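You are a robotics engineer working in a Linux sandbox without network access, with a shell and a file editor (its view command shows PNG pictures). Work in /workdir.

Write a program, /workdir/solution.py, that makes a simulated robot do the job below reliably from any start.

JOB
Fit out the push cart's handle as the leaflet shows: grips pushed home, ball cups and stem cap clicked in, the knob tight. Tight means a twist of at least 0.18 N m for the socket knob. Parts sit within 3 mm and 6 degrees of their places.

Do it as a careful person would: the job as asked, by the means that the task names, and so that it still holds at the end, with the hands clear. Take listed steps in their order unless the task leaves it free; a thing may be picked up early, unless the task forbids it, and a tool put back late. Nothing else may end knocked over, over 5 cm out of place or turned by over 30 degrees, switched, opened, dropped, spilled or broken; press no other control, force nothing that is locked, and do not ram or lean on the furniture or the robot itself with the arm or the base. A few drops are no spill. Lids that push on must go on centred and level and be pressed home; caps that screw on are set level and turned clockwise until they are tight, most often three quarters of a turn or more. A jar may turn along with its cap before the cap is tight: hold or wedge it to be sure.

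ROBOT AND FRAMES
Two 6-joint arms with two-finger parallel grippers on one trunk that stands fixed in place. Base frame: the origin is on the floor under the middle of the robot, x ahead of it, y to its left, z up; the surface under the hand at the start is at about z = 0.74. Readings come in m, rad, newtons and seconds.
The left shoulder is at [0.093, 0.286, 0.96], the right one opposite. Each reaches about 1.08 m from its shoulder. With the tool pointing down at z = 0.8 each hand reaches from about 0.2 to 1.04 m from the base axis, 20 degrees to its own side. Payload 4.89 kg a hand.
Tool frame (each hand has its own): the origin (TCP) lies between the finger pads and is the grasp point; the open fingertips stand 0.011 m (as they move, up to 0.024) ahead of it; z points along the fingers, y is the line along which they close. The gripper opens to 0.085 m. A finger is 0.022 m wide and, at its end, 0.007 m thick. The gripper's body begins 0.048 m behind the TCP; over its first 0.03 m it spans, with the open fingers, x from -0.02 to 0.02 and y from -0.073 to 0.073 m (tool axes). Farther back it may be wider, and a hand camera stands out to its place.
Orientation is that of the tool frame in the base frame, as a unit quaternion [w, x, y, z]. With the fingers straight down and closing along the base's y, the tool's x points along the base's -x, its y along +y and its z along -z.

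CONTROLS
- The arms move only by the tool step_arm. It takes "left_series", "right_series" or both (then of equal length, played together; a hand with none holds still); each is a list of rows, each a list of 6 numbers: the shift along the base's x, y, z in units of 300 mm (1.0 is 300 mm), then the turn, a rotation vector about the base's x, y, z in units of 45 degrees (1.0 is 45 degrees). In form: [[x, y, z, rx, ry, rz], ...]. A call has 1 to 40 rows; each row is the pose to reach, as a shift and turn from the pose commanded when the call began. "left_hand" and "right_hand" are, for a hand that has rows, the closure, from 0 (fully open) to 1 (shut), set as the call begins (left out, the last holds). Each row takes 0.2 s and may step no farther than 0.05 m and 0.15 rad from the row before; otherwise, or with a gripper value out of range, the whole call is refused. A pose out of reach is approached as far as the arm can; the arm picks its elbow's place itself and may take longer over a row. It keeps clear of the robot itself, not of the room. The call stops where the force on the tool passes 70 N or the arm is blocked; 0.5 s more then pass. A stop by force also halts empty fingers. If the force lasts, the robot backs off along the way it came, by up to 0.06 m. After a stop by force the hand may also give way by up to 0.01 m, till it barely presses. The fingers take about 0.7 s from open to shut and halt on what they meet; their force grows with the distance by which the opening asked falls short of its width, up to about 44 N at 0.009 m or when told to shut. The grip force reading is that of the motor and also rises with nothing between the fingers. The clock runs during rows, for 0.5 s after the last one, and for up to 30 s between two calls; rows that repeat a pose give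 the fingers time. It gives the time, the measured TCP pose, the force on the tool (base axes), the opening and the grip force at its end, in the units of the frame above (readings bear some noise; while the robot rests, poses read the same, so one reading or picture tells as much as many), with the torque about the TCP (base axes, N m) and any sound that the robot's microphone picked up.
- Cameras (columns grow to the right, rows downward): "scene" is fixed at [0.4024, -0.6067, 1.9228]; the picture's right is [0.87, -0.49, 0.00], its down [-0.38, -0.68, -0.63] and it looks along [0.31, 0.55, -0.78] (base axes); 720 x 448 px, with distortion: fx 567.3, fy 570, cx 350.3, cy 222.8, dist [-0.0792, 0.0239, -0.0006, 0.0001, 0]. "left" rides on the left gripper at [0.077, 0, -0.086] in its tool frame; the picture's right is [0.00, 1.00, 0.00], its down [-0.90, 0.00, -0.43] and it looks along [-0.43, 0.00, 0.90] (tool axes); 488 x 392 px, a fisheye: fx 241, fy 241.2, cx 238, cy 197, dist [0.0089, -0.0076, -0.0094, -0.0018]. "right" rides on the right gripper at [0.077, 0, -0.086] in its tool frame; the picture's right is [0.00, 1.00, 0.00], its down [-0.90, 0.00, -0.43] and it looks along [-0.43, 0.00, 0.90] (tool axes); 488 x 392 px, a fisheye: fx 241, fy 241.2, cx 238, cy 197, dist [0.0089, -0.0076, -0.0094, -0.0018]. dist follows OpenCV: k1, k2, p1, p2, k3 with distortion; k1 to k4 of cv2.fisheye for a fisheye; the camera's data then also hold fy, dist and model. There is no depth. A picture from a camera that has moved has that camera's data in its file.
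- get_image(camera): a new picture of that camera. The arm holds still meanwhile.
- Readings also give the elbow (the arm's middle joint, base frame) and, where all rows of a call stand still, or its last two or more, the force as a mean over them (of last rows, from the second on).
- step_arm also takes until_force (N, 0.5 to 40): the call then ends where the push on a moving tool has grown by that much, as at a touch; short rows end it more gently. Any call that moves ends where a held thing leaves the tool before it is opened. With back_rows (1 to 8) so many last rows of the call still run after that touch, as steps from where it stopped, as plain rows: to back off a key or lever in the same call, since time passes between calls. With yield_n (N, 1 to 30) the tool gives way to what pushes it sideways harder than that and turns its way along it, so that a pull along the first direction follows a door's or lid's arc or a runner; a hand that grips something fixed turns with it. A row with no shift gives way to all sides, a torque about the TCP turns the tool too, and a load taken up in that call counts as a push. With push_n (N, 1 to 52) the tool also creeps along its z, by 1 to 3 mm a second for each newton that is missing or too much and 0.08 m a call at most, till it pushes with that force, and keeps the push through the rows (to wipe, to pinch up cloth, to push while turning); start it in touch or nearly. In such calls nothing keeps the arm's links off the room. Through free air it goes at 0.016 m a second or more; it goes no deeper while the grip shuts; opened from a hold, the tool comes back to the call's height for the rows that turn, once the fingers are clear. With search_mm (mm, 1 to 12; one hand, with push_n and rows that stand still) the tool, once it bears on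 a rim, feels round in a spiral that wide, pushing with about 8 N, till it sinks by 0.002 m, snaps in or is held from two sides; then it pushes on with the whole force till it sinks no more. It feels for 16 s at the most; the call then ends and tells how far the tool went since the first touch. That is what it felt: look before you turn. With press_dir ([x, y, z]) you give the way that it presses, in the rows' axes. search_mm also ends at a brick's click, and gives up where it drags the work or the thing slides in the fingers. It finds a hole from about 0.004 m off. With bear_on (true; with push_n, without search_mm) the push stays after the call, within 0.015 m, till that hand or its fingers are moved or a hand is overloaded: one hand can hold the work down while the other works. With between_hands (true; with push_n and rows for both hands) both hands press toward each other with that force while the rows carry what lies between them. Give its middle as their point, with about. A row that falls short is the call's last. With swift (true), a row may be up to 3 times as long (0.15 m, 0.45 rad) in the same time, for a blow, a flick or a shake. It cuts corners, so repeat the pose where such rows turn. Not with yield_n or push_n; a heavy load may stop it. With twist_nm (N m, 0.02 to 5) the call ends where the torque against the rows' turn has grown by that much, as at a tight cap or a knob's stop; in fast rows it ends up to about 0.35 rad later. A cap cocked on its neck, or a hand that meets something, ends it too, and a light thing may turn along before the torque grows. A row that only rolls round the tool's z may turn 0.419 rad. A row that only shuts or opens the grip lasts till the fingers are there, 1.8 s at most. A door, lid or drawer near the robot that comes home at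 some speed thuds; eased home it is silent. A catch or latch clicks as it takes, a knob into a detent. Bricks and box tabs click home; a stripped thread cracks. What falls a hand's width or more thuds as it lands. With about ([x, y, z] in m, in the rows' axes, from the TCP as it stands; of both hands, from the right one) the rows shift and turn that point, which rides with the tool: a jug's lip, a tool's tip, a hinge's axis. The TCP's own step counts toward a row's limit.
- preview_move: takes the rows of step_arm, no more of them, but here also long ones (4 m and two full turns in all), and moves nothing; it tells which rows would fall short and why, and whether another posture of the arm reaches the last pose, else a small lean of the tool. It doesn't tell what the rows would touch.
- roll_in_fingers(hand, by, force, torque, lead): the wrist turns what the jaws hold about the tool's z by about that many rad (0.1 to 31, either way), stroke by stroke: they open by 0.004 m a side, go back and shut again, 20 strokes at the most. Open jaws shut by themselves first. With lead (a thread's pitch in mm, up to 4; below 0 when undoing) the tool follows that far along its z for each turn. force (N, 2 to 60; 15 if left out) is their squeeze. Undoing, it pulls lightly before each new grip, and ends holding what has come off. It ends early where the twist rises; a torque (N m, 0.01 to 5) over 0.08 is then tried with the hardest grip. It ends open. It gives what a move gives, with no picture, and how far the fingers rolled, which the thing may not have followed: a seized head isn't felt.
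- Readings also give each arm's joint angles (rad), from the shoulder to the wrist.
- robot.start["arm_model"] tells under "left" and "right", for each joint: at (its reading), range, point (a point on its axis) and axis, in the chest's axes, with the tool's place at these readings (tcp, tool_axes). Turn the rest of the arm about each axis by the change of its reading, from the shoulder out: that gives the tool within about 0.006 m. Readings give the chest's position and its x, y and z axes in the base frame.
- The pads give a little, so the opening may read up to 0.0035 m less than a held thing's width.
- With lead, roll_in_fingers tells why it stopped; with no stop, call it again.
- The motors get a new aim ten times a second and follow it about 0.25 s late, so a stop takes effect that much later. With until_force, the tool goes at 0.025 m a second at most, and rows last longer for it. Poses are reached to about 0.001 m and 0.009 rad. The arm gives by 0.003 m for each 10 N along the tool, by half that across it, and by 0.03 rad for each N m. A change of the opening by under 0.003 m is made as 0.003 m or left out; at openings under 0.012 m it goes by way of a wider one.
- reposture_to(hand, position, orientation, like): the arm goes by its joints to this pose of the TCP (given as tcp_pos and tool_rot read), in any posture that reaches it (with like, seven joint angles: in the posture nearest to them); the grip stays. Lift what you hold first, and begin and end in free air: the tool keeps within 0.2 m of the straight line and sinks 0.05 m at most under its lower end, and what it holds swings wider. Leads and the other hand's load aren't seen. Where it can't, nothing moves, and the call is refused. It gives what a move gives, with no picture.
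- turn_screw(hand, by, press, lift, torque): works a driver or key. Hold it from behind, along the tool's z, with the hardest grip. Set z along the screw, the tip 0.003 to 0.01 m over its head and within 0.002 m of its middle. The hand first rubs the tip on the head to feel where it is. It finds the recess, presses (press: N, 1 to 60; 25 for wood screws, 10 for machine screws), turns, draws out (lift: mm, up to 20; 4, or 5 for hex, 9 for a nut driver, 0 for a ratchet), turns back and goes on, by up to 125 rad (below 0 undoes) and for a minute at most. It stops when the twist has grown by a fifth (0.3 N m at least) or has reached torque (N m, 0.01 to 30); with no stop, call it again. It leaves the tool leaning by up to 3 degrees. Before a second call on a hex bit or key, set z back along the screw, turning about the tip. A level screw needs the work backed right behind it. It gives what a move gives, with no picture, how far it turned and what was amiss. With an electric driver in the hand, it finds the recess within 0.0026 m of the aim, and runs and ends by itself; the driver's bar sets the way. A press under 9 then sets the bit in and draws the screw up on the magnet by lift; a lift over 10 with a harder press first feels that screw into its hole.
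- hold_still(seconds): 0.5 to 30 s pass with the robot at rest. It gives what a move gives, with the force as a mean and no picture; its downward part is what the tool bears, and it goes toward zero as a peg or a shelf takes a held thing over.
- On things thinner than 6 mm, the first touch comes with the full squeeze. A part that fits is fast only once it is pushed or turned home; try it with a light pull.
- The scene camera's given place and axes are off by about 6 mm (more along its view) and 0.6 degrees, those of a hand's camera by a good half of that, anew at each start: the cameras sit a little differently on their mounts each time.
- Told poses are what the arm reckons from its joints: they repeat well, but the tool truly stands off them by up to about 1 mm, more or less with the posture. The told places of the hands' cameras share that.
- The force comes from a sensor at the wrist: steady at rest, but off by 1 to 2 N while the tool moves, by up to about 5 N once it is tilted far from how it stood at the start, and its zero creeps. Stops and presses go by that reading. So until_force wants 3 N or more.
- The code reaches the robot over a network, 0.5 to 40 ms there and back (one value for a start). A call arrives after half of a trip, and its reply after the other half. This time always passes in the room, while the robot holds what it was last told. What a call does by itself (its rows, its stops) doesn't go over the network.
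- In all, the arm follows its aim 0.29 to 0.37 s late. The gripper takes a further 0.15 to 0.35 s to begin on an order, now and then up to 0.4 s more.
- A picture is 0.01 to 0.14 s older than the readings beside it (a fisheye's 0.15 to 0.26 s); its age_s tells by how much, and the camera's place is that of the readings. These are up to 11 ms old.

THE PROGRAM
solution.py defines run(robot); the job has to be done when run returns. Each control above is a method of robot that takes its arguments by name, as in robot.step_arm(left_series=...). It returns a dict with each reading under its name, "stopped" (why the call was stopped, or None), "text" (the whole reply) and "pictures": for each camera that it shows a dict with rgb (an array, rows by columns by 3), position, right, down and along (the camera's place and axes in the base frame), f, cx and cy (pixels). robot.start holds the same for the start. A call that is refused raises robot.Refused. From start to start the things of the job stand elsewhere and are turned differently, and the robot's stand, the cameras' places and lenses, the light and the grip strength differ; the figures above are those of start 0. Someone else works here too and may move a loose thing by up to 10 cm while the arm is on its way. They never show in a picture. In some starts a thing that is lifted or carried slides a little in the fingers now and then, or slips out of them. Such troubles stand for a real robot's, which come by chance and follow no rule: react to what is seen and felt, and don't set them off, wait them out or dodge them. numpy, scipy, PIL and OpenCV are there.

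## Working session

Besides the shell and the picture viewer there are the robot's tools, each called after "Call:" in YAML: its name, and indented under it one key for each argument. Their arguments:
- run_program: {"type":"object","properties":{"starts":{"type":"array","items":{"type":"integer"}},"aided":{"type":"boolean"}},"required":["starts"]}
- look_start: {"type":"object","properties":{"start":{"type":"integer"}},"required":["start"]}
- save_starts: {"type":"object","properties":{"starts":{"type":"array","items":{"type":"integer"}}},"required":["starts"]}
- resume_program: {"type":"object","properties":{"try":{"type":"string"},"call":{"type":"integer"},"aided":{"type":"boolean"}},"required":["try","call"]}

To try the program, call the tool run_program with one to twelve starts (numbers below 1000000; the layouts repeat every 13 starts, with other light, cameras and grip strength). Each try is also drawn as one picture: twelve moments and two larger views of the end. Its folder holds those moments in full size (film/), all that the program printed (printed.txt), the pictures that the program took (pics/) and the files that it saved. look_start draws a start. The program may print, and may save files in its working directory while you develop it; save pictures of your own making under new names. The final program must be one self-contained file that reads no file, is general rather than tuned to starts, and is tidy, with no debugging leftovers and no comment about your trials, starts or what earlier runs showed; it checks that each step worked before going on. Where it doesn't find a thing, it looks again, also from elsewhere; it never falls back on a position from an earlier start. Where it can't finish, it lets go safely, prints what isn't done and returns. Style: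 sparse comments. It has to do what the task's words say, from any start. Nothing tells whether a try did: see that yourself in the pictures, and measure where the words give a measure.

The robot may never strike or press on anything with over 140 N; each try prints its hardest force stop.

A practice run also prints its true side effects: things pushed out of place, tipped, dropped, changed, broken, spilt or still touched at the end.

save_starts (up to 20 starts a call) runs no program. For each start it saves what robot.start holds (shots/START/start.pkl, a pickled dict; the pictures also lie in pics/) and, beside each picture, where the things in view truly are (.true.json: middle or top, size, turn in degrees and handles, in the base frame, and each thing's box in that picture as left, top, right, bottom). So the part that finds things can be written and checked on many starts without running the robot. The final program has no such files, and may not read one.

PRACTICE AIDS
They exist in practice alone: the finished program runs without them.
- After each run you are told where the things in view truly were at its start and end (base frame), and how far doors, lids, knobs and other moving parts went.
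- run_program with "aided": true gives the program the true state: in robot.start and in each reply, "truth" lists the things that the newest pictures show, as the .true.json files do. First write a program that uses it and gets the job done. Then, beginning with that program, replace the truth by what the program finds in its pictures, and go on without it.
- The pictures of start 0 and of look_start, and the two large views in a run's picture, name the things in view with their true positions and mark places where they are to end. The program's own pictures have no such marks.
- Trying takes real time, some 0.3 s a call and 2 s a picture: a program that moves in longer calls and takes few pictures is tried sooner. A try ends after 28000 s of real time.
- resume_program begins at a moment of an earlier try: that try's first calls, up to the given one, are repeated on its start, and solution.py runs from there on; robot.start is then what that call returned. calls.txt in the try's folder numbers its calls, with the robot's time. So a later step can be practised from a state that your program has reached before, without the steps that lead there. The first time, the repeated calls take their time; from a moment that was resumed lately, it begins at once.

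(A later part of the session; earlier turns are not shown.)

```bash
cd /workdir && ls && wc -l p?_*.py && cat p7_job.py
```

```text
alt1.py
base.py
build.py
cal.pkl
cal_cam.pkl
cal_tool.pkl
dev.py
e1.py
e2.py
e3.py
e4.py
e5.py
fit0.py
g.sh
g2.sh
geo.py
hooks.py
o1.txt
o2.txt
old
ov.py
p1_geometry.py
p2_models.py
p3_vision.py
p4_finding.py
p5_hands.py
p6_plan.py
p7_job.py
pics
runs
shots
slides.py
solution.py
start0
stats.py
sub.py
t1.py
t10.py
t11.py
t12.py
t13.py
t14.py
t15.py
t16.py
t17.py
t18.py
t2.py
t20.py
t21.py
t22.py
t23.py
t24.py
t3.py
t30.py
t31.py
t32.py
t33.py
t34.py
t35.py
t36.py
t37.py
t38.py
t39.py
t4.py
t40.py
t41.py
t42.py
t43.py
t44.py
t45.py
t46.py
t47.py
t48.py
t49.py
t5.py
t50.py
t51.py
t52.py
t53.py
t54.py
t55.py
t56.py
t57.py
t6.py
t60.py
t61.py
t62.py
t63.py
t64.py
t65.py
t66.py
t67.py
t68.py
t7.py
t8.py
t9.py
top.py
v
x1.py
   192 p1_geometry.py
   139 p2_models.py
   289 p3_vision.py
   325 p4_finding.py
   176 p5_hands.py
   402 p6_plan.py
   548 p7_job.py
  2071 total


# ---------------------------------------------------------------- the job

FAR_CORNER = np.array([1.12, 0.6])
SEARCH_ORDER = [BALLS, LIDS, SOCKETS, CAPS, CUPS, BRUSHES, TEES, PENCILS, HOLDERS, GRIPS, TUBES, KNOBS]
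GRIP_LANES = Shape([slab(BAR_X - 35, BAR_X + 35, -BAR_END - 125, BAR_END + 125, -50, 60)])
TIGHT_TWIST = 0.3
SURE = 0.66


def vantage(x, y, z, yaw=0, pitch=0):
    return frame([x, y, z], pointing(yaw * DEG, pitch * DEG))


def upright(part):
    """A part's pose; for a tee in its rack, without the lean that the jaws will take out of it."""
    if part.kind is not TEES or part.fallen:
        return part.pose
    return pivoted(part.pose, swing(part.pose[:3, 2], UP), np.array(TEES.hold) * MM)


def in_place(kind, pose, goal):
    """Whether a part is seen in its seat; a tee has play in its hole."""
    axis = 0 if kind is GRIPS else 2
    lean = 0 if kind is BALLS else np.arccos(min(abs(pose[:3, axis] @ goal[:3, axis]), 1))
    off = norm(carry(pose, kind.shape.middle) - carry(goal, kind.shape.middle))
    play = 1.6 if kind is TEES else 1
    return off < 3.3 * play * MM and lean < 5.5 * play * DEG


class Job:
    def __init__(self, robot):
        self.rig = Rig(robot)
        self.hands = self.rig.hands
        self.parts, self.fixtures, self.console = [], [], {}
        self.corner = AREA_LOW

    @property
    def bench(self):
        return BENCHTOP, frame([*self.corner, BENCH])

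    def things(self, hand=None, but=(), loose=True):
        console = self.console.get(hand or self.hands[0])
        return [(shape, console) for shape in (CONSOLE, BOARD, STUDS) if console is not None] + self.fixtures + [
            (part.kind.shape, part.pose) for part in self.parts
            if part not in but and not part.lost and (loose or part.seated)]

    def filled(self, kinds):
        return [(kind.shape, self.console[self.hands[0]] @ seat) for kind in kinds for seat in kind.seats]

    def plan_seating(self, part, seat, things):
        if part.fallen and part.kind not in PEGS:
            return None
        goals = {hand: self.console[hand] @ seat for hand in self.hands}
        return next(plan_moves(self.hands, part, [goals], things, True), None)

    # ------------------------------------------------------------ looking

    def first_look(self):
        views = []
        for x, apart in ((0.8, 0.28), (0.7, 0.2), (0.88, 0.38)):
            self.rig.move_both([vantage(x, 0.12 + hand.sign * apart, 0.97) for hand in self.hands])
            views += [hand.look() for hand in self.hands]
            rough = spot(views, CONSOLE, frame(DECK * UP, yaw=-45 * DEG), 90 * DEG, cell=4 * MM, most=1)
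            if rough:
                return views, rough[0][0]
        raise DeadEnd("the console was not found")

    def survey(self):
        """Measures the console with each hand's camera, and finds the parts."""
        left, right = self.hands
        views, console = self.first_look()
        close = {left: [vantage(0.03, 0.04, 0.11), vantage(0.03, 0.03, 0.1, -80), vantage(0.07, 0.03, 0.1, -10, 28),
                        vantage(-0.01, 0.11, 0.1, 70)],
                 right: [vantage(0.025, -0.075, 0.11, 10), vantage(0.01, -0.065, 0.11, 90),
                         vantage(0.07, -0.07, 0.11, 25, 28), vantage(-0.01, -0.15, 0.11, -50)]}
        wide = {left: [vantage(0.92, 0.42, 0.92, 0, 20), vantage(0.72, 0.38, 0.93)],
                right: [vantage(0.92, -0.24, 0.93, 0, 25), vantage(0.72, -0.25, 0.95, -20)]}
        for near, far in ((left, right), (right, left)):
            own = []
            for pose, other in itertools.zip_longest(close[near], wide[far]):
                goals = {near: console @ pose, far: far.tool if other is None else other}
                self.rig.move_both([goals[left], goals[right]])
                own.append(near.look())
                views += own[-1:] + ([] if other is None else [far.look()])
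            measured = calibrate(own, console)
            if measured is None:
                raise Trouble("the console was not seen clearly")
            self.console[near] = measured
            log("calibration", near.side, measured[:3, 3], near.eye.seat * 1e3)
        self.corner = spot_bench_corner(views)
        for kind in SEARCH_ORDER:
            poses = find(views, kind, self.things(), self.corner, FAR_CORNER, len(kind.seats))
            self.parts += [Part(kind, pose) for pose in poses]
            self.parts += [Part(kind, console, lost=True) for _ in kind.seats[len(poses):]]
        self.fixtures += spot_leaflet(views, self.things())
        for kinds, margin, height in (([BALLS], 24, 12), (PEGS, 21, 20)):
            row = [part.pose for part in self.parts if part.kind in kinds and not part.lost]
            self.fixtures += [rack_under(row, margin, height)] if len(row) > 1 else []
        log("missing", [part.kind.name for part in self.parts if part.lost])
        return True

    def look_from(self, hand, pose, avoid=()):
        self.travel(hand, pose, OPEN, avoid=avoid)
        return hand.look()

    def look_around(self, part, place, height):
        """Looks at a place from three sides, and keeps clear of the part whichever way up it may be there."""
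        hands = sorted(self.hands, key=lambda hand: abs(hand.base[1] - place[1]))
        tall = np.ptp(part.kind.shape.points[:, 2])
        space = Shape([rod(45, 0, max(place[2] - BENCH + tall / 2, tall) / MM)]), frame([*place[:2], BENCH])
        return [self.look_from(hand, pose, [space])
                for hand, pose in viewpoints(hands, place, self.things(but=[part]), space, height)]

    def inspect(self, part, place, guesses=()):
        """Looks closely at a place; returns the part's pose if it is there, and how sure that is."""
        known, views = self.things(but=[part]), self.look_around(part, place, 0.065)
        pose, support = fit_anyhow(views, part.kind, known, self.bench, place, guesses) if len(views) > 1 else (None, 0)
        log("inspected", part.kind.name, place, len(views), None if pose is None else (carry(pose, part.kind.shape.middle).round(4).tolist(), round(tilt_of(pose))), keep(part, place, known, len(views)))
        [show(view, [] if pose is None else [(part.kind.shape, pose)], f"inspect{k}") for k, view in enumerate(views)]
        return pose, support

    def search(self, part, views=()):
        """Finds a part again, near where it was or else anywhere on the bench; returns whether it did."""
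        kind, near, views, tried, best = part.kind, part.middle[:2], list(views), [], 0
        part.lost = part.strayed = True
        for reach in (0.18, 1.0):
            if reach < 1:
                views += self.look_around(part, np.r_[np.clip(near, self.corner, [0.92, 0.56]), BENCH + 0.02], 0.16)
            else:
                views += [self.look_from(self.hands[y < 0.09], vantage(x, y, 0.96, 0, pitch))
                          for y in (0.45, 0.22, -0.02, -0.26) for x, pitch in ((0.7, 0), (0.9, 20))]
            low, high = np.maximum(near - reach, self.corner), np.minimum(near + reach, FAR_CORNER)
            for lead in leads(views, kind, self.things(), self.bench, low, high):
                if best < SURE and all(norm(lead - other) > 0.025 for other in tried):
                    tried.append(lead)
                    pose, support = self.inspect(part, lead)
                    if support > best:
                        part.pose, best = pose, support
            if best > (SURE if kind.shape.colour == "dark" and part.fallen else 0):
                break
        part.lost = not best
        note("refound", self.hands[0], part) if best else 0
        return not part.lost

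    def sight(self, hand, part):
        """Looks at a loose part from where the hand is; returns whether it is about where it was."""
        view, before = hand.look(), part.middle
        pose, quality = refine([view], part.kind, part.pose, self.things(hand, [part]), 5)
        log("sighted", part.kind.name, between(part.pose, pose) * 1e3, round(quality, 2))
        show(view, [(part.kind.shape, pose)], "take")
        if quality > 0.35:
            part.pose = pose
            return norm(part.middle - before) < 5 * MM
        hover, opening, labelled = hand.tool, hand.width, part.pose
        if not self.search(part, [view]) or norm(part.middle - before) > 5 * MM or part.kind not in RACKED or part.fallen:
            return False
        part.pose = frame(part.pose[:3, 3], turn(swing(labelled[:3, 2], part.pose[:3, 2])) @ labelled[:3, :3])
        self.travel(hand, hover, opening)
        return True

    # ------------------------------------------------------------ carrying

    def travel(self, hand, goal, opening=None, avoid=()):
        for other in self.hands:
            if other is not hand and norm(between(other.tool, other.home)[:3]) > 0.02:
                self.hop(other, other.home, avoid=avoid)
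        self.hop(hand, goal, opening, 2, avoid)

    def hop(self, hand, goal, opening=None, rest=0, avoid=()):
        things = [*self.things(hand, [hand.part]), *avoid]
        if hand.part:
            hand.follow(low_route(hand, goal, things, self.corner[0]) + [goal] * (rest + 1))
        else:
            corners = high_route(hand, goal, max(hand.width, opening or 0), things)
            hand.move(*corners, opening=opening, stride=0.045, rest=rest)

    def take(self, part, plan):
        hand, kind = plan.hand, part.kind
        grasp = upright(part) @ plan.spin @ plan.grasp
        top = carry(part.pose, kind.shape.points)[:, 2].max()
        self.travel(hand, shifted(grasp, max(top + 0.036 - grasp[2, 3], 0.03) * UP), plan.opening)
        if not self.sight(hand, part):
            raise Trouble(f"the {kind.name} has moved")
        grasp = upright(part) @ plan.spin @ plan.grasp
        above = shifted(grasp, (hand.tool[2, 3] - grasp[2, 3] - 0.006) * UP)
        hand.move(above)
        if plan.room < 3 * MM or part.fallen:
            hand.settle(above)
        slim = kind in (TEES, PENCILS) and 60 < tilt_of(part.pose) < 120
        for _ in range(2):
            if hand.tool[2, 3] - grasp[2, 3] > (-1 if slim else 2) * MM:
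                hand.feel(shifted(grasp, -4 * MM * slim * UP), 5 if slim else 6, 5 * MM if slim else 0.01)
        caught = hand.tool[2, 3] - grasp[2, 3] < (8 if part.fallen and kind in (TUBES, SOCKETS) else 3) * MM
        if caught:
            hand.jaws(26 * MM if kind is GRIPS else 0)
            log("grasp miss", between(hand.tool, grasp) * 1e3, hand.width)
            caught = hand.grips(kind)
        if not caught:
            part.failures.append(grasp)
            hand.jaws(plan.opening)
            hand.move(above)
            raise Trouble(f"the {kind.name} was not caught")
        part.pose = part.pose @ plan.spin
        hand.part, hand.held = part, inv(hand.tool) @ part.pose
        hand.held[1, 3] -= (inv(hand.tool) @ grasp)[1, 3]
        note("grasped", hand)
        if kind not in PEGS or part.fallen:
            shift = way_clear(hand, part, self.things(hand, [part]))
            if shift.any():
                log("drawing out", shift * 1e3)
                hand.move(shifted(hand.tool, 2 * MM * UP), shifted(hand.tool, shift), stride=0.01)
        hand.move(shifted(hand.tool, (0.024 if kind in PEGS else 0.012) * UP), stride=0.012)

    def check_hold(self, hand):
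        """Looks how the part sits in the fingers; returns the picture and how well the part was seen."""
        view, part = hand.look(), hand.part
        held, support = refit_held(view, part.kind, hand.held, self.things(hand, [part]))
        log("held", between(hand.held, held) * 1e3, round(support, 2))
        note("aim", hand)
        hand.held = held
        return view, support

    def let_go(self, hand):
        part = hand.part
        part.pose, hand.part = hand.tool @ hand.held, None
        hand.jaws((part.kind.width + 6) * MM)
        hand.move(*raised(hand.tool, 15, 45), stride=0.02, rest=2)

    def set_down(self, hand, goal):
        """Puts the held part on the bench or back in its rack."""
        part = hand.part
        self.travel(hand, shifted(goal, 0.035 * UP) @ inv(hand.held))
        view, _ = self.check_hold(hand)
        show(view, [(part.kind.shape, view.tool @ hand.held)], "down")
        hand.move(shifted(goal, 0.025 * UP) @ inv(hand.held))
        hand.feel(shifted(goal, -0.008 * UP) @ inv(hand.held), 4)
        self.let_go(hand)
        part.lost = part.fallen or abs(part.pose[2, 3] - goal[2, 3]) > 4 * MM
        part.pose = frame([*part.pose[:2, 3], goal[2, 3]], goal[:3, :3])

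    def free_places(self, part, things):
        """Places on the bench that stay clear of the whole job, the nearest first."""
        kind, console = part.kind, self.console[self.hands[0]]
        seat = console @ kind.seats[0]
        things = things + self.filled(STEPS)
        if not all(other.seated for other in self.parts if other.kind is GRIPS):
            things.append((GRIP_LANES, console))
        length, size = [kind.shape.radius] * 2 if kind in PEGS else np.ptp(kind.shape.points[:, :2], axis=0) / 2
        low = self.corner + [size, length] + 0.02 + 0.05 * (part.fallen or kind is BALLS)
        grid = np.dstack(np.meshgrid(np.arange(low[0], 1.0, 0.015), np.arange(low[1], 0.56 - length, 0.015))).reshape(-1, 2)
        body = [end * (length - size) * seat[:3, 0] + (BENCH + z) * UP for end in (-1, 1) for z in (0.008, 0.03, 0.055)]
        room = np.min([shape.distances(pose, np.c_[grid, np.zeros(len(grid))] + point, 0.15)
                       for shape, pose in things for point in body], 0) - size
        cost = norm(grid - part.middle[:2], axis=1) + 0.5 * norm(grid - seat[:2, 3], axis=1) \
            + 6 * np.maximum((0.08 if part.fallen else 0.04) - room, 0)
        spots = [grid[k] for k in np.argsort(cost) if room[k] > (-0.015 if kind in PEGS else 0.012)]
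        return [dict.fromkeys(self.hands, frame([*xy, BENCH], seat[:3, :3])) for xy in spots[:90:6] + spots[90:390:20]]

    def plan_aside(self, part, things, roundabout=False):
        """A move that turns a fallen part up or makes a part ready to fit; if roundabout, one that leads to that."""
< truncated lines 372-374 >
...moves(self.hands, part, self.free_places(part, things), things, False)
        for plan in itertools.islice(plans, 4 if roundabout else None):
            moved = Part(kind, plan.goal)
            if (moved.fallen and tilt_of(moved.pose) < tilt_of(part.pose) - 40 or self.plan_seating(moved, kind.seats[0], later)
                    or roundabout and self.plan_aside(moved, things)):
                return plan
        return None

    def set_aside(self, part):
        """Moves a part to a free place; returns whether there was a way to."""
        things = self.things(but=[part])
        plan = self.plan_aside(part, things) or part.fallen and self.plan_aside(part, things, True)
        if plan:
            log("===== aside", part.kind.name, plan.hand.side, round(plan.room * 1e3, 1), plan.goal[:3, 3], pitches(part, plan), round(tilt_of(plan.goal)))
            self.take(part, plan)
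            self.set_down(plan.hand, plan.goal)
        return bool(plan)

    def drag(self, part):
        """Draws a part that the fingers can't get round into the open, under their tips; returns whether there was a way."""
        plan = plan_drag(self.hands, part, self.things(but=[part]), self.corner[0])
        if plan:
            hand, tool, shift = plan
            log("===== drag", part.kind.name, hand.side, tool[:3, 3], round(180 - tilt_of(tool)), shift * 1e3)
            part.failures.append(tool)
            self.travel(hand, *raised(tool, 30), 0)
            hand.feel(*raised(tool, -10), 4)
            hand.play(hand.line(hand.tool, shifted(hand.tool, shift), 4 * MM), push_n=5, press_dir=[0, 0, -1])
            hand.move(*raised(hand.tool, 5, 45), stride=0.01)
            part.pose, part.lost = shifted(part.pose, shift), True
        return bool(plan)

    # ------------------------------------------------------------ seating

    def aim(self, hand, goal):
        """Looks at the held part over its goal; returns the goal as this picture has it."""
        view, support = self.check_hold(hand)
        part, console = hand.part, self.console[hand]
        held = (part.kind.shape, view.tool @ hand.held)
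        seen, sure = fit_pose([view], CONSOLE, console, steps(x=0.7, y=0.7, z=0.2), (2, 2),
                              self.things(hand, [part])[3:] + [held])
        log("console", between(console, seen) * 1e3, round(sure, 2))
        show(view, [held, (CONSOLE, seen)], "aim")
        if support < 0.35:
            raise Trouble(f"the {part.kind.name} does not sit in the fingers as it should")
        return seen @ inv(console) @ goal if sure > 0.4 else goal

    def short(self, hand, goal):
        """How many mm the held part is from home."""
        return between(goal, hand.tool @ hand.held)[:3] @ way_out(hand.part.kind, goal) / MM

    def enter(self, hand, goal):
        """Leads the held part into its seat till it bears; returns the goal as last seen."""
        kind = hand.part.kind
        way = way_out(kind, goal)
        enough = {GRIPS: kind.entry - 8, KNOBS: 7.4, LIDS: 3, BALLS: 3}.get(kind, kind.entry / 2)
        for attempt, (ahead, aside) in enumerate(((0, 0), (1.6, 0), (-1.6, 0), (0, 1.2), (0, -1.2))):
            start = shifted(goal, way * (kind.entry + 12) * MM) @ inv(hand.held)
            hand.move(start, stride=0.01, rest=2) if attempt else self.travel(hand, start)
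            side = hand.tool[:3, 1]
            seen = shifted(self.aim(hand, goal), (ahead * np.cross(side, way) + aside * side) * MM)
            home = seen @ inv(hand.held)
            mouth = shifted(home, way * (kind.entry + 2.5) * MM)
            hand.move(mouth, stride=0.01, rest=1)
            hand.settle(mouth)
            self.rig.snaps = 0
            depth = {GRIPS: kind.entry - 15}.get(kind, -6) * MM
            touched = kind is TEES and hand.feel(shifted(home, way * (kind.entry - 4) * MM), 3, 1.5 * MM)
            touched = touched or hand.feel(shifted(home, way * depth), 8 if kind is GRIPS else 4)
            log("first touch", touched, round(self.short(hand, seen), 2), between(hand.tool, home) * 1e3)
            if self.short(hand, seen) > enough and kind is not TEES:
                hand.search(-way, min(4 + 2 * attempt, 8))
                log("searched", round(self.short(hand, seen), 2), between(hand.tool, home) * 1e3)
            if self.short(hand, seen) <= enough:
                return seen
            hand.move(shifted(hand.tool, way * 8 * MM), stride=0.005)
        hand.part.failures.append(goal @ inv(hand.held))
        raise Trouble(f"the {kind.name} did not go in")

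    def push_home(self, hand, goal):
        """Pushes a grip up to its collar, with a fresh hold as long as a gap shows and shrinks."""
        part, way, held, gap = hand.part, way_out(GRIPS, goal), hand.held, np.inf
        for force in (32, 40, 40):
            hand.jaws(0)
            hand.feel(shifted(hand.tool, -way * (self.short(hand, goal) + 16) * MM), force)
            log("pushed", round(self.short(hand, goal), 2))
            self.let_go(hand)
            view = hand.look()
            pose, support = fit_pose([view], GRIP, goal, [np.r_[way * MM, 0, 0, 0]] + steps(x=0.4, z=0.3, rx=0.3, rz=0.3),
                                     (40, 2), self.things(hand, [part]))
            before, gap = gap, between(goal, pose)[:3] @ way
            log("gap", round(gap * 1e3, 1), round(support, 2))
            show(view, [(GRIP, pose)], "gap")
            if gap < (4 if before - gap < 0.7 * MM else 2.2) * MM:
                return
            grasp = shifted(goal, gap * way) @ inv(held)
            hand.move(*raised(grasp, 40, 0), opening=(GRIPS.width + 12) * MM, stride=0.01, rest=2)
            hand.part = part
        self.let_go(hand)
        raise DeadEnd("a foam grip does not go home")

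    def click_in(self, hand, goal):
        """Presses a cup or the cap till it snaps: first in the jaws, then with the fingertips on its top."""
        kind = hand.part.kind
        hand.push(-UP, 28, 8 * MM)
        log("pressed", round(self.short(hand, goal), 2), self.rig.snaps)
        self.let_go(hand)
        opening = 26 * MM if kind is CUPS else 0
        top = carry(goal, kind.shape.points)[:, 2].max() + finger_joints(opening)[1] * MM
        pose = frame([*goal[:2, 3], top], turn(swing(hand.tool[:3, 2], -UP)) @ hand.tool[:3, :3])
        for force in (28, 38):
            if not self.rig.snaps:
                hand.move(*raised(pose, 14), opening=opening, stride=0.01, rest=3)
                hand.push(-UP, force, 16 * MM)
                log("fingertips", (hand.tool[2, 3] - top) / MM, self.rig.snaps)
                hand.move(*raised(pose, 35), stride=0.02, rest=2)

    def tighten(self, hand, goal):
        """Turns the knob down a lobe at a time, and the last of the way by degrees."""
        grasp, aim = inv(hand.held), hand.tool
        start = frame([*goal[:2, 3], (hand.tool @ hand.held)[2, 3]], goal[:3, :3])
        idle = hand.reading("wrist_torque")[2]

        def pose(angle, down=0.0):
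            return shifted(start, -(min(0.15 * stroke, 3) + down) * MM * UP) @ frame(yaw=-angle * DEG) @ grasp

        for stroke in range(50):
            angle = 0
            while angle < 70:
                arc = [pose(a, 1.5 * (stroke < 3)) for a in np.arange(72, angle, -6)[::-1]]
                stopped = hand.play(arc + [pose(72)], start=aim, twist_nm=0.25)
                aim, angle = (hand.tool, yaw_of(grasp @ inv(hand.tool) @ start) / DEG) if stopped else (pose(72), 72)
                twists = []
                while stopped and (len(twists) < 3 or twists[-1] > 0.11) and len(twists) < 20:
                    angle += 1.2
                    hand.play([pose(angle)] * 3, start=aim)
                    aim = pose(angle)
                    twists.append(hand.reading("wrist_torque")[2] - idle)
                    log("twist", stroke, round(angle, 1), round(twists[-1], 2))
                    if sum(twists[-2:]) / 2 > TIGHT_TWIST:
                        self.let_go(hand)
                        return
            hand.jaws((KNOBS.width + 8) * MM)
            idle = (idle + hand.reading("wrist_torque")[2]) / 2
            hand.play([pose(a) for a in np.linspace(angle, 0, 12)[1:]], start=aim)
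            aim = pose(0)
            hand.jaws(0)
            if not hand.grips(KNOBS):
                raise Trouble("the knob came off its stud")
        self.let_go(hand)
        raise DeadEnd("the knob does not get tight")

    def seat(self, part, plan):
        hand, kind, goal = plan.hand, part.kind, plan.goal
        if kind is KNOBS:
            goal = stroke_start(hand, goal, plan.grasp, self.things(hand, [part]))
        goal = self.enter(hand, goal)
        fasten = {GRIPS: self.push_home, CAPS: self.click_in, CUPS: self.click_in, KNOBS: self.tighten}.get(kind)
        fasten(hand, goal) if fasten else self.let_go(hand)
        if kind is KNOBS:
            goal = frame(goal[:3, 3], part.pose[:3, :3])
        elif kind is not GRIPS:
            self.confirm(hand, part, goal)
        note("done", hand, part)
        part.pose, part.seated = goal, True

    def confirm(self, hand, part, goal):
        """Looks whether a part that has been let go sits in its seat; in doubt, from all sides."""
        kind, view, others = part.kind, hand.look(), self.things(hand, [part])
        pose, support = fit_pose([view], kind.shape, goal, steps(x=0.5, y=0.5, z=0.3, rx=1, ry=1), (2, 2), others)
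        coloured = view.filling(kind.shape, pose, others)[1]
        log("seated", between(goal, pose) * 1e3, round(coloured, 2), round(support, 2))
        show(view, [(kind.shape, pose)], "done")
        heard = self.rig.snaps or kind not in (CAPS, CUPS)
        if heard and support > (0.4 if kind is TEES else 0.55) and coloured > 0.35 and in_place(kind, pose, goal):
            return
        pose, _ = self.inspect(part, carry(goal, kind.shape.middle), [goal])
        if pose is None or part.kind is not BALLS and pose[2, 2] < 0 or not in_place(kind, pose, goal):
            part.pose, part.lost, part.strayed = goal if pose is None else pose, pose is None, True
            raise Trouble(f"the {kind.name} does not sit in its place")

    # ------------------------------------------------------------ the steps

    def advance(self, kind, seat):
        """Fits a part to the seat and returns True, or else moves one thing that stands in the way of that."""
        loose = sorted((part for part in self.parts if part.kind is kind and not part.seated),
                       key=lambda part: -part.strayed - part.pose[1, 3] * (np.sign(seat[1, 3]) if kind is GRIPS else 1))
        if not loose:
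            part = Part(kind, self.console[self.hands[0]] @ seat)
            if not self.search(part):
                raise DeadEnd(f"no {kind.name} was found")
            self.parts.append(part)
            return False
        movable = [part for part in self.parts if not part.seated and (part.kind not in RACKED or part.strayed)]
        for part in loose:
            plan = self.plan_seating(part, seat, self.things(but=[part]))
            if plan and not crowding(part, plan, [other for other in movable if other is not part], 3 * MM):
                log("=====", kind.name, plan.hand.side, round(plan.room * 1e3, 1), round(plan.cost, 2), pitches(part, plan))
                self.take(part, plan)
                self.seat(part, plan)
                return True
            if part.fallen and not plan and self.set_aside(part):
                return False
        for move, part in itertools.product((self.set_aside, self.drag), loose):
            others = [other for other in movable if other is not part]
            plan = self.plan_seating(part, seat, self.things(but=movable + [part]))
            crowd = crowding(part, plan, others, ROOMY) if plan else []
            if any(map(move, crowd + [part] * (part in movable))):
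                return False
        raise DeadEnd(f"there is no way to get at the {kind.name}")

    def free_hemmed(self):
        """Moves a part aside that earlier steps would leave too little room to pick up; returns whether none is left."""
        for part in self.parts:
            earlier = self.filled(STEPS[:STEPS.index(part.kind)])
            if part.kind not in RACKED and clearance(part.kind.shape.points, [part.pose], earlier, 0.05) < 0.045:
                plan = self.plan_seating(part, part.kind.seats[0], self.things(loose=False) + earlier)
                if (plan is None or plan.room < 4 * MM) and self.set_aside(part):
                    return False
        return True

    def put_away(self, hand):
        """Puts down what a hand still holds after a mishap."""
        part = hand.part
        if not hand.grips(part.kind):
            part.pose, part.lost, hand.part = hand.tool @ hand.held, True, None
            note("dropped", hand, part)
            return
        hand.move(shifted(hand.tool, 0.02 * UP))
        things = self.things(but=[part])
        places = [] if part.kind in RACKED else self.free_places(part, things)
        plan = next(plan_moves(self.hands, part, places, things, False), None)
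        self.set_down(hand, plan.goal if plan else part.pose)

    def recover(self):
        for hand in self.hands:
            if hand.part:
                self.put_away(hand)
        for part in [part for part in self.parts if part.lost]:
            if not self.search(part):
                self.parts.remove(part)

    def persist(self, step, *arguments):
        """Repeats a step until it reports that it is done, and clears up after each mishap."""
        reason = "it makes no headway"
        for _ in range(12):
            try:
                self.recover()
                if step(*arguments):
                    return
            except Trouble as trouble:
                log("TROUBLE", trouble)
                reason = trouble
        raise DeadEnd(reason)

    def withdraw(self):
        """Leaves both hands empty and clear of the work."""
        for hand in self.hands:
            with suppress(Trouble):
                if hand.part:
                    self.put_away(hand)
            with suppress(Trouble):
                if hand.part:
                    hand.feel(shifted(hand.tool, (BENCH - hand.tool[2, 3]) * UP), 4, 0.01)
                    self.let_go(hand)
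            with suppress(Trouble):
                self.hop(hand, hand.home)


def run(robot):
    job = Job(robot)
    remaining = [(kind, seat) for kind in STEPS for seat in kind.seats]
    try:
        job.persist(job.survey)
        job.persist(job.free_hemmed)
        while remaining:
            job.persist(job.advance, *remaining[0])
            remaining.pop(0)
    except DeadEnd as reason:
        print(f"Stopped: {reason}. Not fitted: {', '.join(kind.name for kind, _ in remaining)}.")
    else:
        print("The handle is fitted out.")
    finally:
        job.withdraw()
```

```bash
cd /workdir && cat p4_finding.py
```

```text
# ---------------------------------------------------------------- finding things

AREA_LOW, AREA_HIGH = np.array([0.5, -0.5]), np.array([1.2, 0.75])


def evidence(views, colour, levels, cell, low, high, known=()):
    """For each level, a plan of the share of the views that show that colour there."""
    free = [view.open_sight() * ~view.cover(known, 2) for view in views]
    layers = [np.dstack([sight, sight * view.likeness(colour)]) for view, sight in zip(views, free)]
    sums = [sum(view.bench_map(layer, z, cell, low, high) for view, layer in zip(views, layers)) for z in levels]
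    return [total[..., 1] / np.maximum(total[..., 0], 1) for total in sums]


def spot(views, shape, rest, period, known=(), low=AREA_LOW, high=AREA_HIGH, cell=2 * MM, most=6):
    """Rough poses of a thing, turned about the vertical from its pose at rest, the likeliest first."""
    heights = carry(rest, shape.points[shape.pieces[0]])[:, 2]
    levels = heights.min() + np.array([0.5, 0.9]) * np.ptp(heights)
    half = int(norm(carry(rest, shape.points)[:, :2], axis=1).max() / cell) + 7
    plans = evidence(views, shape.colour, levels, cell, low - half * cell, high + half * cell, known)
    grid = np.indices((2 * half + 1, 2 * half + 1)).reshape(2, -1).T * cell - half * cell
    cuts = [shape.distances(rest, np.c_[grid, np.full(len(grid), z)]).reshape(2 * half + 1, -1) for z in levels]
    masks = [(ramp(cut, cell / 2, -cell / 2), ramp(abs(cut - 7 * MM), 5 * MM, 3 * MM)) for cut in cuts]
    kernels = [(inside / inside.sum() - around / around.sum()).astype(np.float32) for inside, around in masks]
    yaws = np.arange(0, period, min(3.0 / half, 12 * DEG)) if period else [0.0]
    spins = [cv2.getRotationMatrix2D((half, half), yaw / DEG, 1) for yaw in yaws]
    best, which = np.full(plans[0].shape, -1.0), np.zeros(plans[0].shape)
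    for yaw, spin in zip(yaws, spins):
        score = sum(cv2.filter2D(plan, -1, cv2.warpAffine(kernel, spin, kernel.shape), borderType=cv2.BORDER_CONSTANT)
                    for plan, kernel in zip(plans, kernels)) / 2
        which[score > best], best = yaw, np.maximum(best, score)
    best, which = best[half:-half, half:-half], which[half:-half, half:-half]
    peaks = np.argwhere((best == maximum_filter(best, 11)) & (best > 0.2))
    peaks = sorted(peaks, key=lambda peak: -best[tuple(peak)])[:most]
    return [(frame([*(low + peak * cell), 0], yaw=which[tuple(peak)]) @ rest, best[tuple(peak)]) for peak in peaks]


def turned_to_hook(views, pose, blockers):
    """The drink holder's pose, turned to where the views show its hook; and how clearly they do."""
    def merit(view, turned):
        line = Outline(view, HOOK, turned, blockers)
        free = norm((line.points(carry(turned, HOOK.points)) - turned[:3, 3])[:, :2], axis=1) > 40 * MM
        return line.scan(1).merit[free][:, abs(line.span) < 1.1].max(1).sum() / line.total if free.any() else 0.0

    poses = [pose @ frame(yaw=angle * DEG) for angle in range(0, 360, 4)]
    merits = [np.mean([merit(view, turned) for view in views]) for turned in poses]
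    return poses[np.argmax(merits)], max(merits)


def refine(views, kind, pose, blockers, sweep=8):
    """Fits a loose part's pose to the nearest views that show it; also returns how well it fits, from 0 to 1."""
    views = sorted((view for view in views if view.filling(kind.shape, pose, blockers)[0] > 0.4),
                   key=lambda view: norm(view.camera()[:3, 3] - pose[:3, 3]))[:3]
    if kind in PEGS and pose[2, 2] > 0.9:
        blockers = [*blockers, (SUNK, frame([*pose[:2, 3], BENCH]))]
    if not views:
        return pose, 0.0
    standing = pose[2, 2] > 0.95
    turns = {"rz": 1.0} if kind.period or not standing else {}
    leans = {"rx": 2.0, "ry": 2.0} if kind is TEES and standing else {}
    freedom = steps(pose[:3, :3] @ kind.shape.middle, x=1, y=1, **turns, z=0.15, **leans)
    reach = (sweep, sweep) + ((36 if kind is KNOBS else sweep),) * len(turns)
    pose, support = fit_pose(views, kind.shape, pose, freedom, reach, blockers)
    if kind is HOLDERS and standing:
        turned, merit = turned_to_hook(views, pose, blockers)
        if merit > 0.2:
            pose, support = fit_pose(views, kind.shape, turned, freedom, (1, 1, 3), blockers)
    coloured = np.median([view.filling(kind.shape, pose, blockers)[1] for view in views])
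    return pose, support * max(coloured, ramp(support, 0.55, 0.95))


def find(views, kind, known, low, high, count=1):
    """The poses of up to count parts of a kind that stand between two corners and are none of the known things."""
    rough = spot(views, kind.shape, frame((BENCH + kind.rest * MM) * UP), kind.period * DEG, known, low, high,
                 most=count + 5)
    fitted = [(*refine(views, kind, pose, known), score) for pose, score in rough]
    found = []
    for pose, quality, score in sorted(fitted, key=lambda entry: -entry[1] - entry[2]):
        if quality > 0.3 and quality + score > 0.8 and all(norm(pose[:3, 3] - other[:3, 3]) > 0.02 for other in found):
            found.append(pose)
    return found[:count]


class Traces:
    """Where a view shows a colour in front of the bench or a known thing, as far as these have another colour."""

    def __init__(self, view, colour, known, bench):
        self.view, self.eye = view, view.camera()[:3, 3]
        coarse = view.pixels()[::2, ::2]
        rays, things = view.rays(coarse.reshape(-1, 2)), known + [bench]
        depths = np.array([shape.struck(pose, self.eye, rays) for shape, pose in things])
        alike = np.array([shape.colour in (colour, "mixed") or (colour, shape.colour) == ("dark", "grey") for shape, _ in things])
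        depth = np.where(alike[depths.argmin(0)] | np.isinf(depths.min(0)), 0, depths.min(0)).reshape(coarse.shape[:2])
        self.depth = np.kron(minimum_filter(depth, 3), np.ones((2, 2)))[:len(view.light), :view.light.shape[1]] * view.open_sight()
        self.image = gaussian_filter(view.likeness(colour) * (self.depth > 0), 1)

    def at(self, points, pixels):
        """The colour's strength at points, and whether the view can tell."""
        told = norm(points - self.eye, axis=-1) < self.view.sample(self.depth, pixels, 0) + 2 * MM
        return self.view.sample(self.image, pixels) * told, told


def gaps(points, known):
    """How far each point is from the bench or a known thing."""
    return np.min([points[:, 2] - BENCH] + [shape.distances(pose, points, 0.04) for shape, pose in known], 0)


def leads(views, kind, known, bench, low, high):
    """Places between two corners where a part may stand or lie, the likeliest first."""
    grid = np.stack(np.meshgrid(*map(np.arange, [*low, BENCH], [*high, DECK + 0.06], [3 * MM] * 3), indexing="ij"), -1)
    shown, told = np.sum([Traces(view, kind.shape.colour, known, bench).at(grid, view.project(grid)) for view in views], 0)
    solid = (shown / (told + 0.5)) ** 3
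    gap = gaps(grid[solid > 0.01], known)
    solid[solid > 0.01] *= (gap > 0) & (gap < max(kind.width, 12) * MM)
    filled = gaussian_filter(solid, max(kind.width / 15, 1), mode="constant")
    peaks = (filled == maximum_filter(filled, 15)) & (filled > 0.015)
    rough = spot(views, kind.shape, frame((BENCH + kind.rest * MM) * UP), kind.period * DEG, known, low, high)
    standing = sorted((refine(views, kind, pose, known) for pose, _ in rough), key=lambda fit: -fit[1])
    return [carry(pose, kind.shape.middle) for pose, quality in standing[:2] if quality > 0.35] \
        + list(grid[peaks][np.argsort(-filled[peaks])][:4])


def tumbled(views, kind, known, bench, place):
    """Rough poses, in any attitude, in which a part near a place covers just the pixels of its colour."""
    shape, random = kind.shape, np.random.default_rng(0)
    pieces = 1 if kind in (BRUSHES, PENCILS) else None
    inner = random.permutation(shape.skin(2 * MM, pieces))[:70]
    corners = shape.points[np.concatenate(shape.pieces[:pieces])]
    points = np.vstack([inner, corners[::len(corners) // 80 + 1]]) - inner.mean(0)
    traces = [Traces(view, shape.colour, known, bench) for view in views]
    compass = circle(1, 0, count=14)[:, :2]

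    def match(trace, world):
        pixels = trace.view.project(world)
        ends = np.take_along_axis(pixels, (pixels @ compass.T).argmax(-2)[..., None], -2)
        shown, told = trace.at(world[..., :len(inner), :], pixels[..., :len(inner), :])
        around = sum(trace.view.sample(trace.image, ends + out * compass).mean(-1) for out in (2, 5))
        return (shown + 0.35 * ~told).mean(-1) - 0.3 * around

    leans = [(0, 0), (180, 0)] + ([(90, roll) for roll in range(0, 360, 90)] if kind.keyed else [(45, 0), (90, 0), (135, 0)])
    axes = Rotation.from_euler("ZYZ", [(yaw, *lean) for yaw in range(0, 360, 30) for lean in leans], degrees=True).as_matrix()
    count, places = len(axes), np.tile(place, (len(axes), 1))
    for step, spread in enumerate(np.geomspace(1.2, 0.04, 28)):
        jolts = random.normal(size=(count, 16, 6)) * np.repeat([8 * MM, 22 * DEG * (step > 2)], 3) * spread
        jolts[:, 0] = 0
        axes = turn(jolts[..., 3:].reshape(-1, 3)).reshape(count, -1, 3, 3) @ axes[:, None]
        places = places[:, None] + jolts[..., :3]
        world = places[:, :, None] + points @ axes.swapaxes(2, 3)
        scores = np.mean([match(trace, world) for trace in traces], 0) - 30 * np.maximum(BENCH - world[..., 2].min(-1), 0)
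        axes, places, scores = (column[np.arange(count), scores.argmax(1)] for column in (axes, places, scores))
    found, axis = [], 0 if kind is GRIPS else 2
    for k in np.argsort(-scores):
        if all(axes[k][:, axis] @ other[:3, axis] < 0.94 or kind.keyed and axes[k][:, 0] @ other[:3, 0] < 0.9 for other in found):
            found.append(frame(places[k] - axes[k] @ inner.mean(0), axes[k]))
            log("  rough", places[k], round(tilt_of(found[-1])), round(scores[k], 2)) if len(found) < 7 else 0
    return found[:1 if kind is BALLS else 6]


def lead_shown(views, pose, known):
    """How clearly a dark dot shows at a pencil's tip; a middling value where that is hidden."""
    tip, marks = carry(pose, np.outer(np.arange(80, 92), UP) * MM), []
    for view in views:
        if view.visible(tip, known).all():
            spots = view.project(tip)[:, None] + circle(1, 0, count=6)[:, :2]
            around = np.percentile(view.sample(view.light, spots[:, :, None] + circle(4.5, 0)[:, :2]), 15, axis=-1)
            marks.append((around - view.sample(view.light, spots)).max())
    return np.mean(marks) if marks else 0.12


def at_rest(views, kind, pose, known):
    """A fitted pose, lowered onto what bears the part; its symmetries are settled by the way it stands."""
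    excess = tilt_of(pose) - {TEES: 86, PENCILS: 90, BRUSHES: 89}.get(kind, np.inf)
    if abs(excess) < 6:
        pose = pivoted(pose, excess * DEG * unit(np.cross(pose[:3, 2], UP)), kind.shape.middle)
    skin = carry(pose, kind.shape.skin(2 * MM))
    pose = shifted(pose, -min(max(gaps(skin, known).min(), 0), skin[:, 2].min() - BENCH) * UP)
    if kind is BALLS:
        return frame(pose[:3, 3])
    if kind is GRIPS:
        side = unit(np.cross(UP, pose[:3, 0]))
        return frame(pose[:3, 3], np.c_[pose[:3, 0], side, np.cross(pose[:3, 0], side)])
    if kind is PENCILS:
        log("  lead", [round(lead_shown(views, way, known), 2) for way in (pose, pose @ frame(74 * MM * UP, DOWN))])
        return max(pose, pose @ frame(74 * MM * UP, DOWN), key=lambda way: lead_shown(views, way, known))
    return pose


def fit_anyhow(views, kind, known, bench, place, guesses=()):
    """The pose of a part that stands or lies near a place, or None; and the share of its outline that was found."""
    shape, best = kind.shape, (25, None, 0)
    rough = spot(views, shape, frame((BENCH + kind.rest * MM) * UP), kind.period * DEG, known, place[:2] - 0.04, place[:2] + 0.04)
    standing = [refine(views, kind, pose, known)[0] for pose, _ in rough[:2]]
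    for index, pose in enumerate(standing * 2 + list(guesses) + tumbled(views, kind, known, bench, place)):
        free = dict(z=1, rx=3, ry=3, rz=3) if index >= len(standing) else {}
        blockers = known + [(SUNK, frame([*pose[:2, 3], BENCH]))] * bool(kind in PEGS and tilt_of(pose) < 25)
        for sweep in ((3,) * min(2 + len(free), 5), (1.5, 1.5), (1.5, 1.5)):
            pose, support = fit_pose(views, shape, pose, steps(pose[:3, :3] @ shape.middle, x=1, y=1, **free), sweep, blockers, slack=1.0)
        coloured = max(view.filling(shape, pose, blockers)[1] for view in views)
        length = sum(len(Outline(view, shape, pose, blockers).pixels) for view in views)
        merit = (support - 0.4) * length * min(coloured + 0.3, 1) * (1 if free else 1.1)
        gap = gaps(carry(pose, shape.skin(2 * MM)), known).min()
        log("  anyhow", carry(pose, shape.middle), round(tilt_of(pose)), round(support, 2), round(coloured, 2), length, round(merit), round(gap * 1e3))
        shadow = shape.colour == "dark" and gap < -5 * MM and tilt_of(pose) > 30 and kind is not GRIPS
        if support > 0.55 and coloured > 0.3 and gap < 5 * MM and not shadow and merit > best[0]:
            best = (merit, pose, support)
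    return None if best[1] is None else at_rest(views, kind, best[1], known), best[2]


def refit_held(view, kind, held, blockers):
    """A part's pose in the tool, which is kept close to held unless it has clearly slid; and how well it fits."""
    shape = sleeve(view.opening / (kind.width * MM)) if kind is GRIPS else kind.shape
    hold, rest = np.array(kind.hold) * MM, {"rx": 0.2, **({"rz": 0.3} if kind.period else {})}

    def fitted(doubt, lean, sweep, **sizes):
        start = pivoted(held, [0, lean * DEG, 0], hold)
        return (*fit_pose([view], shape, start, steps(start[:3, :3] @ hold, **sizes, **rest), sweep, blockers, held=True), doubt)

    fits = [fitted(0, 0, (3,), y=0.5, x=0.25, z=0.12, ry=0.1)]
    if fits[0][1] < 0.78:
        fits.append(fitted(0.12, 0, (15, 2), z=1, y=0.5, x=0.2, ry=0.1))
        fits += [fitted(0.17 + abs(lean) / 150, lean, (11, 11), x=1, z=1, ry=1.5, y=0.5) for lean in range(-10, 11, 5)]
    return max(fits, key=lambda fit: fit[1] - fit[2])[:2]


def foot_shown(view, kind, pose):
    """Where the colour of a peg that hangs over the grey console ends, at the distance of its foot."""
    foot, pixels, rows = view.project(pose[:3, 3]), view.project(carry(pose, kind.shape.points)), np.arange(-40, 40, 0.5)
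    if pixels[:, 1].max() < foot[1] + 45:
        return pose[:3, 3]
    end = pixels[:, 1].min() + {TEES: 4, PENCILS: 2.5, BRUSHES: 0.5}[kind]
    strip = np.dstack(np.meshgrid(foot[0] + np.arange(-5, 6), end + rows))
    strip = np.dstack([view.sample(layer, strip) for layer in (*np.moveaxis(view.tint - view.eye.cast, -1, 0), view.light)])
    *own, light = np.median(strip[np.arange(len(rows)), norm(strip[..., :2], axis=2).argmax(1)][rows > 8], 0)
    shown = np.clip(strip[..., :2] @ own / np.dot(own, own), 0, 1) * ramp(strip[..., 2] - light, -0.9, -0.5)
    rays = view.rays(foot + [[0, 0], [0, rows[np.argmin(np.cumsum(shown.max(1) - 0.5))]]])
    return pose[:3, 3] + (rays[1] - rays[0]) * norm(pose[:3, 3] - view.camera()[:3, 3])


def refit_peg(view, kind, held, blockers, felt):
    """The same for a peg over its hole. One view leaves the depth of its foot open, unless its height has been felt."""
    sizes = dict(rx=0.8, y=0.4, x=0.25, z=0.12, ry=0.5) if kind is TEES else dict(rx=0.2, y=0.4, x=0.25, z=0.12, ry=0.1)

    def fitted(start):
        return fit_pose([view], kind.shape, start, steps(start[:3, :3] @ kind.hold * MM, **sizes), (4, 3), blockers, held=True)

    held, support = fitted(held)
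    pose = view.tool @ held
    foot = foot_shown(view, kind, pose)
    if norm(foot - pose[:3, 3]) < (0.5 if felt else 1.5) * MM and support > 0.65:
        return held, support
    shifts = foot - pose[:3, 3] + np.outer(np.arange(-24, 25), unit(foot - view.camera()[:3, 3])) * MM
    doubts = abs(shifts[:, 2]) / 0.01 if felt else norm(shifts[:, :2], axis=1) / 0.05
    fits = [(*fitted(nudged(held, np.r_[shifts[k] @ view.tool[:3, :3], 0, lean * DEG, 0])),
             doubts[k] + abs(lean) / (120 if kind is TEES else 40))
            for k in range(doubts.argmin() % 4, len(doubts), 4) if doubts[k] < doubts.min() + 0.3 for lean in range(-14, 15, 2)]
    return max(fits, key=lambda fit: fit[1] - fit[2])[:2]


def rack_under(poses, margin, height):
    """The wooden block that a row of parts stands in."""
    first, last = max(itertools.combinations(poses, 2), key=lambda pair: norm(pair[0][:3, 3] - pair[1][:3, 3]))
    x, y = (last - first)[:2, 3] / MM
    return (Shape([slab(-margin, np.hypot(x, y) + margin, -margin, margin, 0, height)]),
            frame([*first[:2, 3], BENCH], yaw=np.arctan2(y, x)))


def spot_bench_corner(views):
    """Where the bench's near edge and its right end meet."""
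    cell = 4 * MM
    wood = evidence(views, "wood", [BENCH], cell, AREA_LOW, AREA_HIGH)[0]
    rows, columns = wood.shape
    shares = (wood[:, columns // 6:-columns // 6].mean(1), wood[rows // 6:rows // 2].mean(0))
    return AREA_LOW + cell * np.array([np.argmax(share > 0.55) for share in shares])


def spot_leaflet(views, known):
    """What to keep out of: the space behind the foot of the leaflet, which leans back."""
    cell, low = 4 * MM, np.array([0.9, AREA_LOW[1]])
    paper = (evidence(views, "white", [BENCH], cell, low, AREA_HIGH, known)[0] > 0.7).astype(np.uint8)
    patches = cv2.findContours(paper, cv2.RETR_EXTERNAL, cv2.CHAIN_APPROX_SIMPLE)[0]
    feet = [(cv2.convexHull(patch)[:, 0, ::-1] * cell + low) / MM for patch in patches if cv2.contourArea(patch) > 150]
    feet = [np.c_[foot, np.zeros(len(foot))] for foot in feet]
    return [(Shape([np.vstack([foot, foot + [150, 0, 300], foot + [300, 0, 0]])], [], "mixed"), frame(BENCH * UP))
            for foot in feet]


def seat_camera(views, poses, console):
    """Adjusts the camera's seat, and returns the console's pose, so that views that were fitted singly agree."""
    eye = views[0].eye
    spread = np.r_[4 * MM, 4 * MM, 6 * MM, [0.4 * DEG] * 3, 0.05, 0.05, 0.7 * MM, 0.001, 0.001, 0.2]
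    level = frame([*console[:2, 3], DECK], yaw=yaw_of(console))
    state = np.r_[eye.seat, np.zeros(6)] / spread
    for window in (1.5, 2.0, 1.5, 1.2, 1.2):
        lines = [Outline(view, CONSOLE, pose, spacing=2).scan(2) for view, pose in zip(views, poses)]
        marks = [line.snap(np.zeros(len(line.pixels)), window) for line in lines]

        def misfit(x):
            world = carry(nudged(level, (x * spread)[6:]), CONSOLE.points)
            return np.concatenate([(line.offsets(world, line.view.camera((x * spread)[:6])) - target)
                                   * np.sqrt(weight) * np.where(line.outer, 0.4, 1.0)
                                   for line, (target, weight) in zip(lines, marks)] + [x])

        state = least_squares(misfit, state, loss="soft_l1", f_scale=0.4, max_nfev=15).x
        eye.seat = (state * spread)[:6]
        poses = [nudged(level, (state * spread)[6:])] * len(views)
    return poses[0]


def calibrate(views, console):
    """Finds a camera's seat from its views of the console; returns the console's pose, or None if they don't agree."""
    def single(view, depth):
        freedom = steps(x=1, y=1, rz=0.3, z=3, rx=0.4, ry=0.4)
        pose, _ = fit_pose([view], CONSOLE, shifted(console, depth * view.camera()[:3, 2]), freedom, (20, 20, 12))
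        return fit_pose([view], CONSOLE, pose, freedom, (3, 3, 2, 1.5))

    for depths in ((0,), (0, 8, -8, 16, -16), (0, 5, -5)):
        fits = [max((single(view, depth * MM) for depth in depths), key=lambda fit: fit[1]) for view in views]
        good = [(view, pose) for view, (pose, support) in zip(views, fits) if support > 0.6]
        if len(good) > 1:
            console = seat_camera(*zip(*good), console)
            supports = [fit_pose([view], CONSOLE, console, steps(x=0.1, y=0.1))[1] for view in views]
            log("  calibrate", np.round([f[1] for f in fits], 2), np.round(supports, 2))
            if len(good) > 2 and sorted(supports)[1] > 0.72:
                return console
    return None
```

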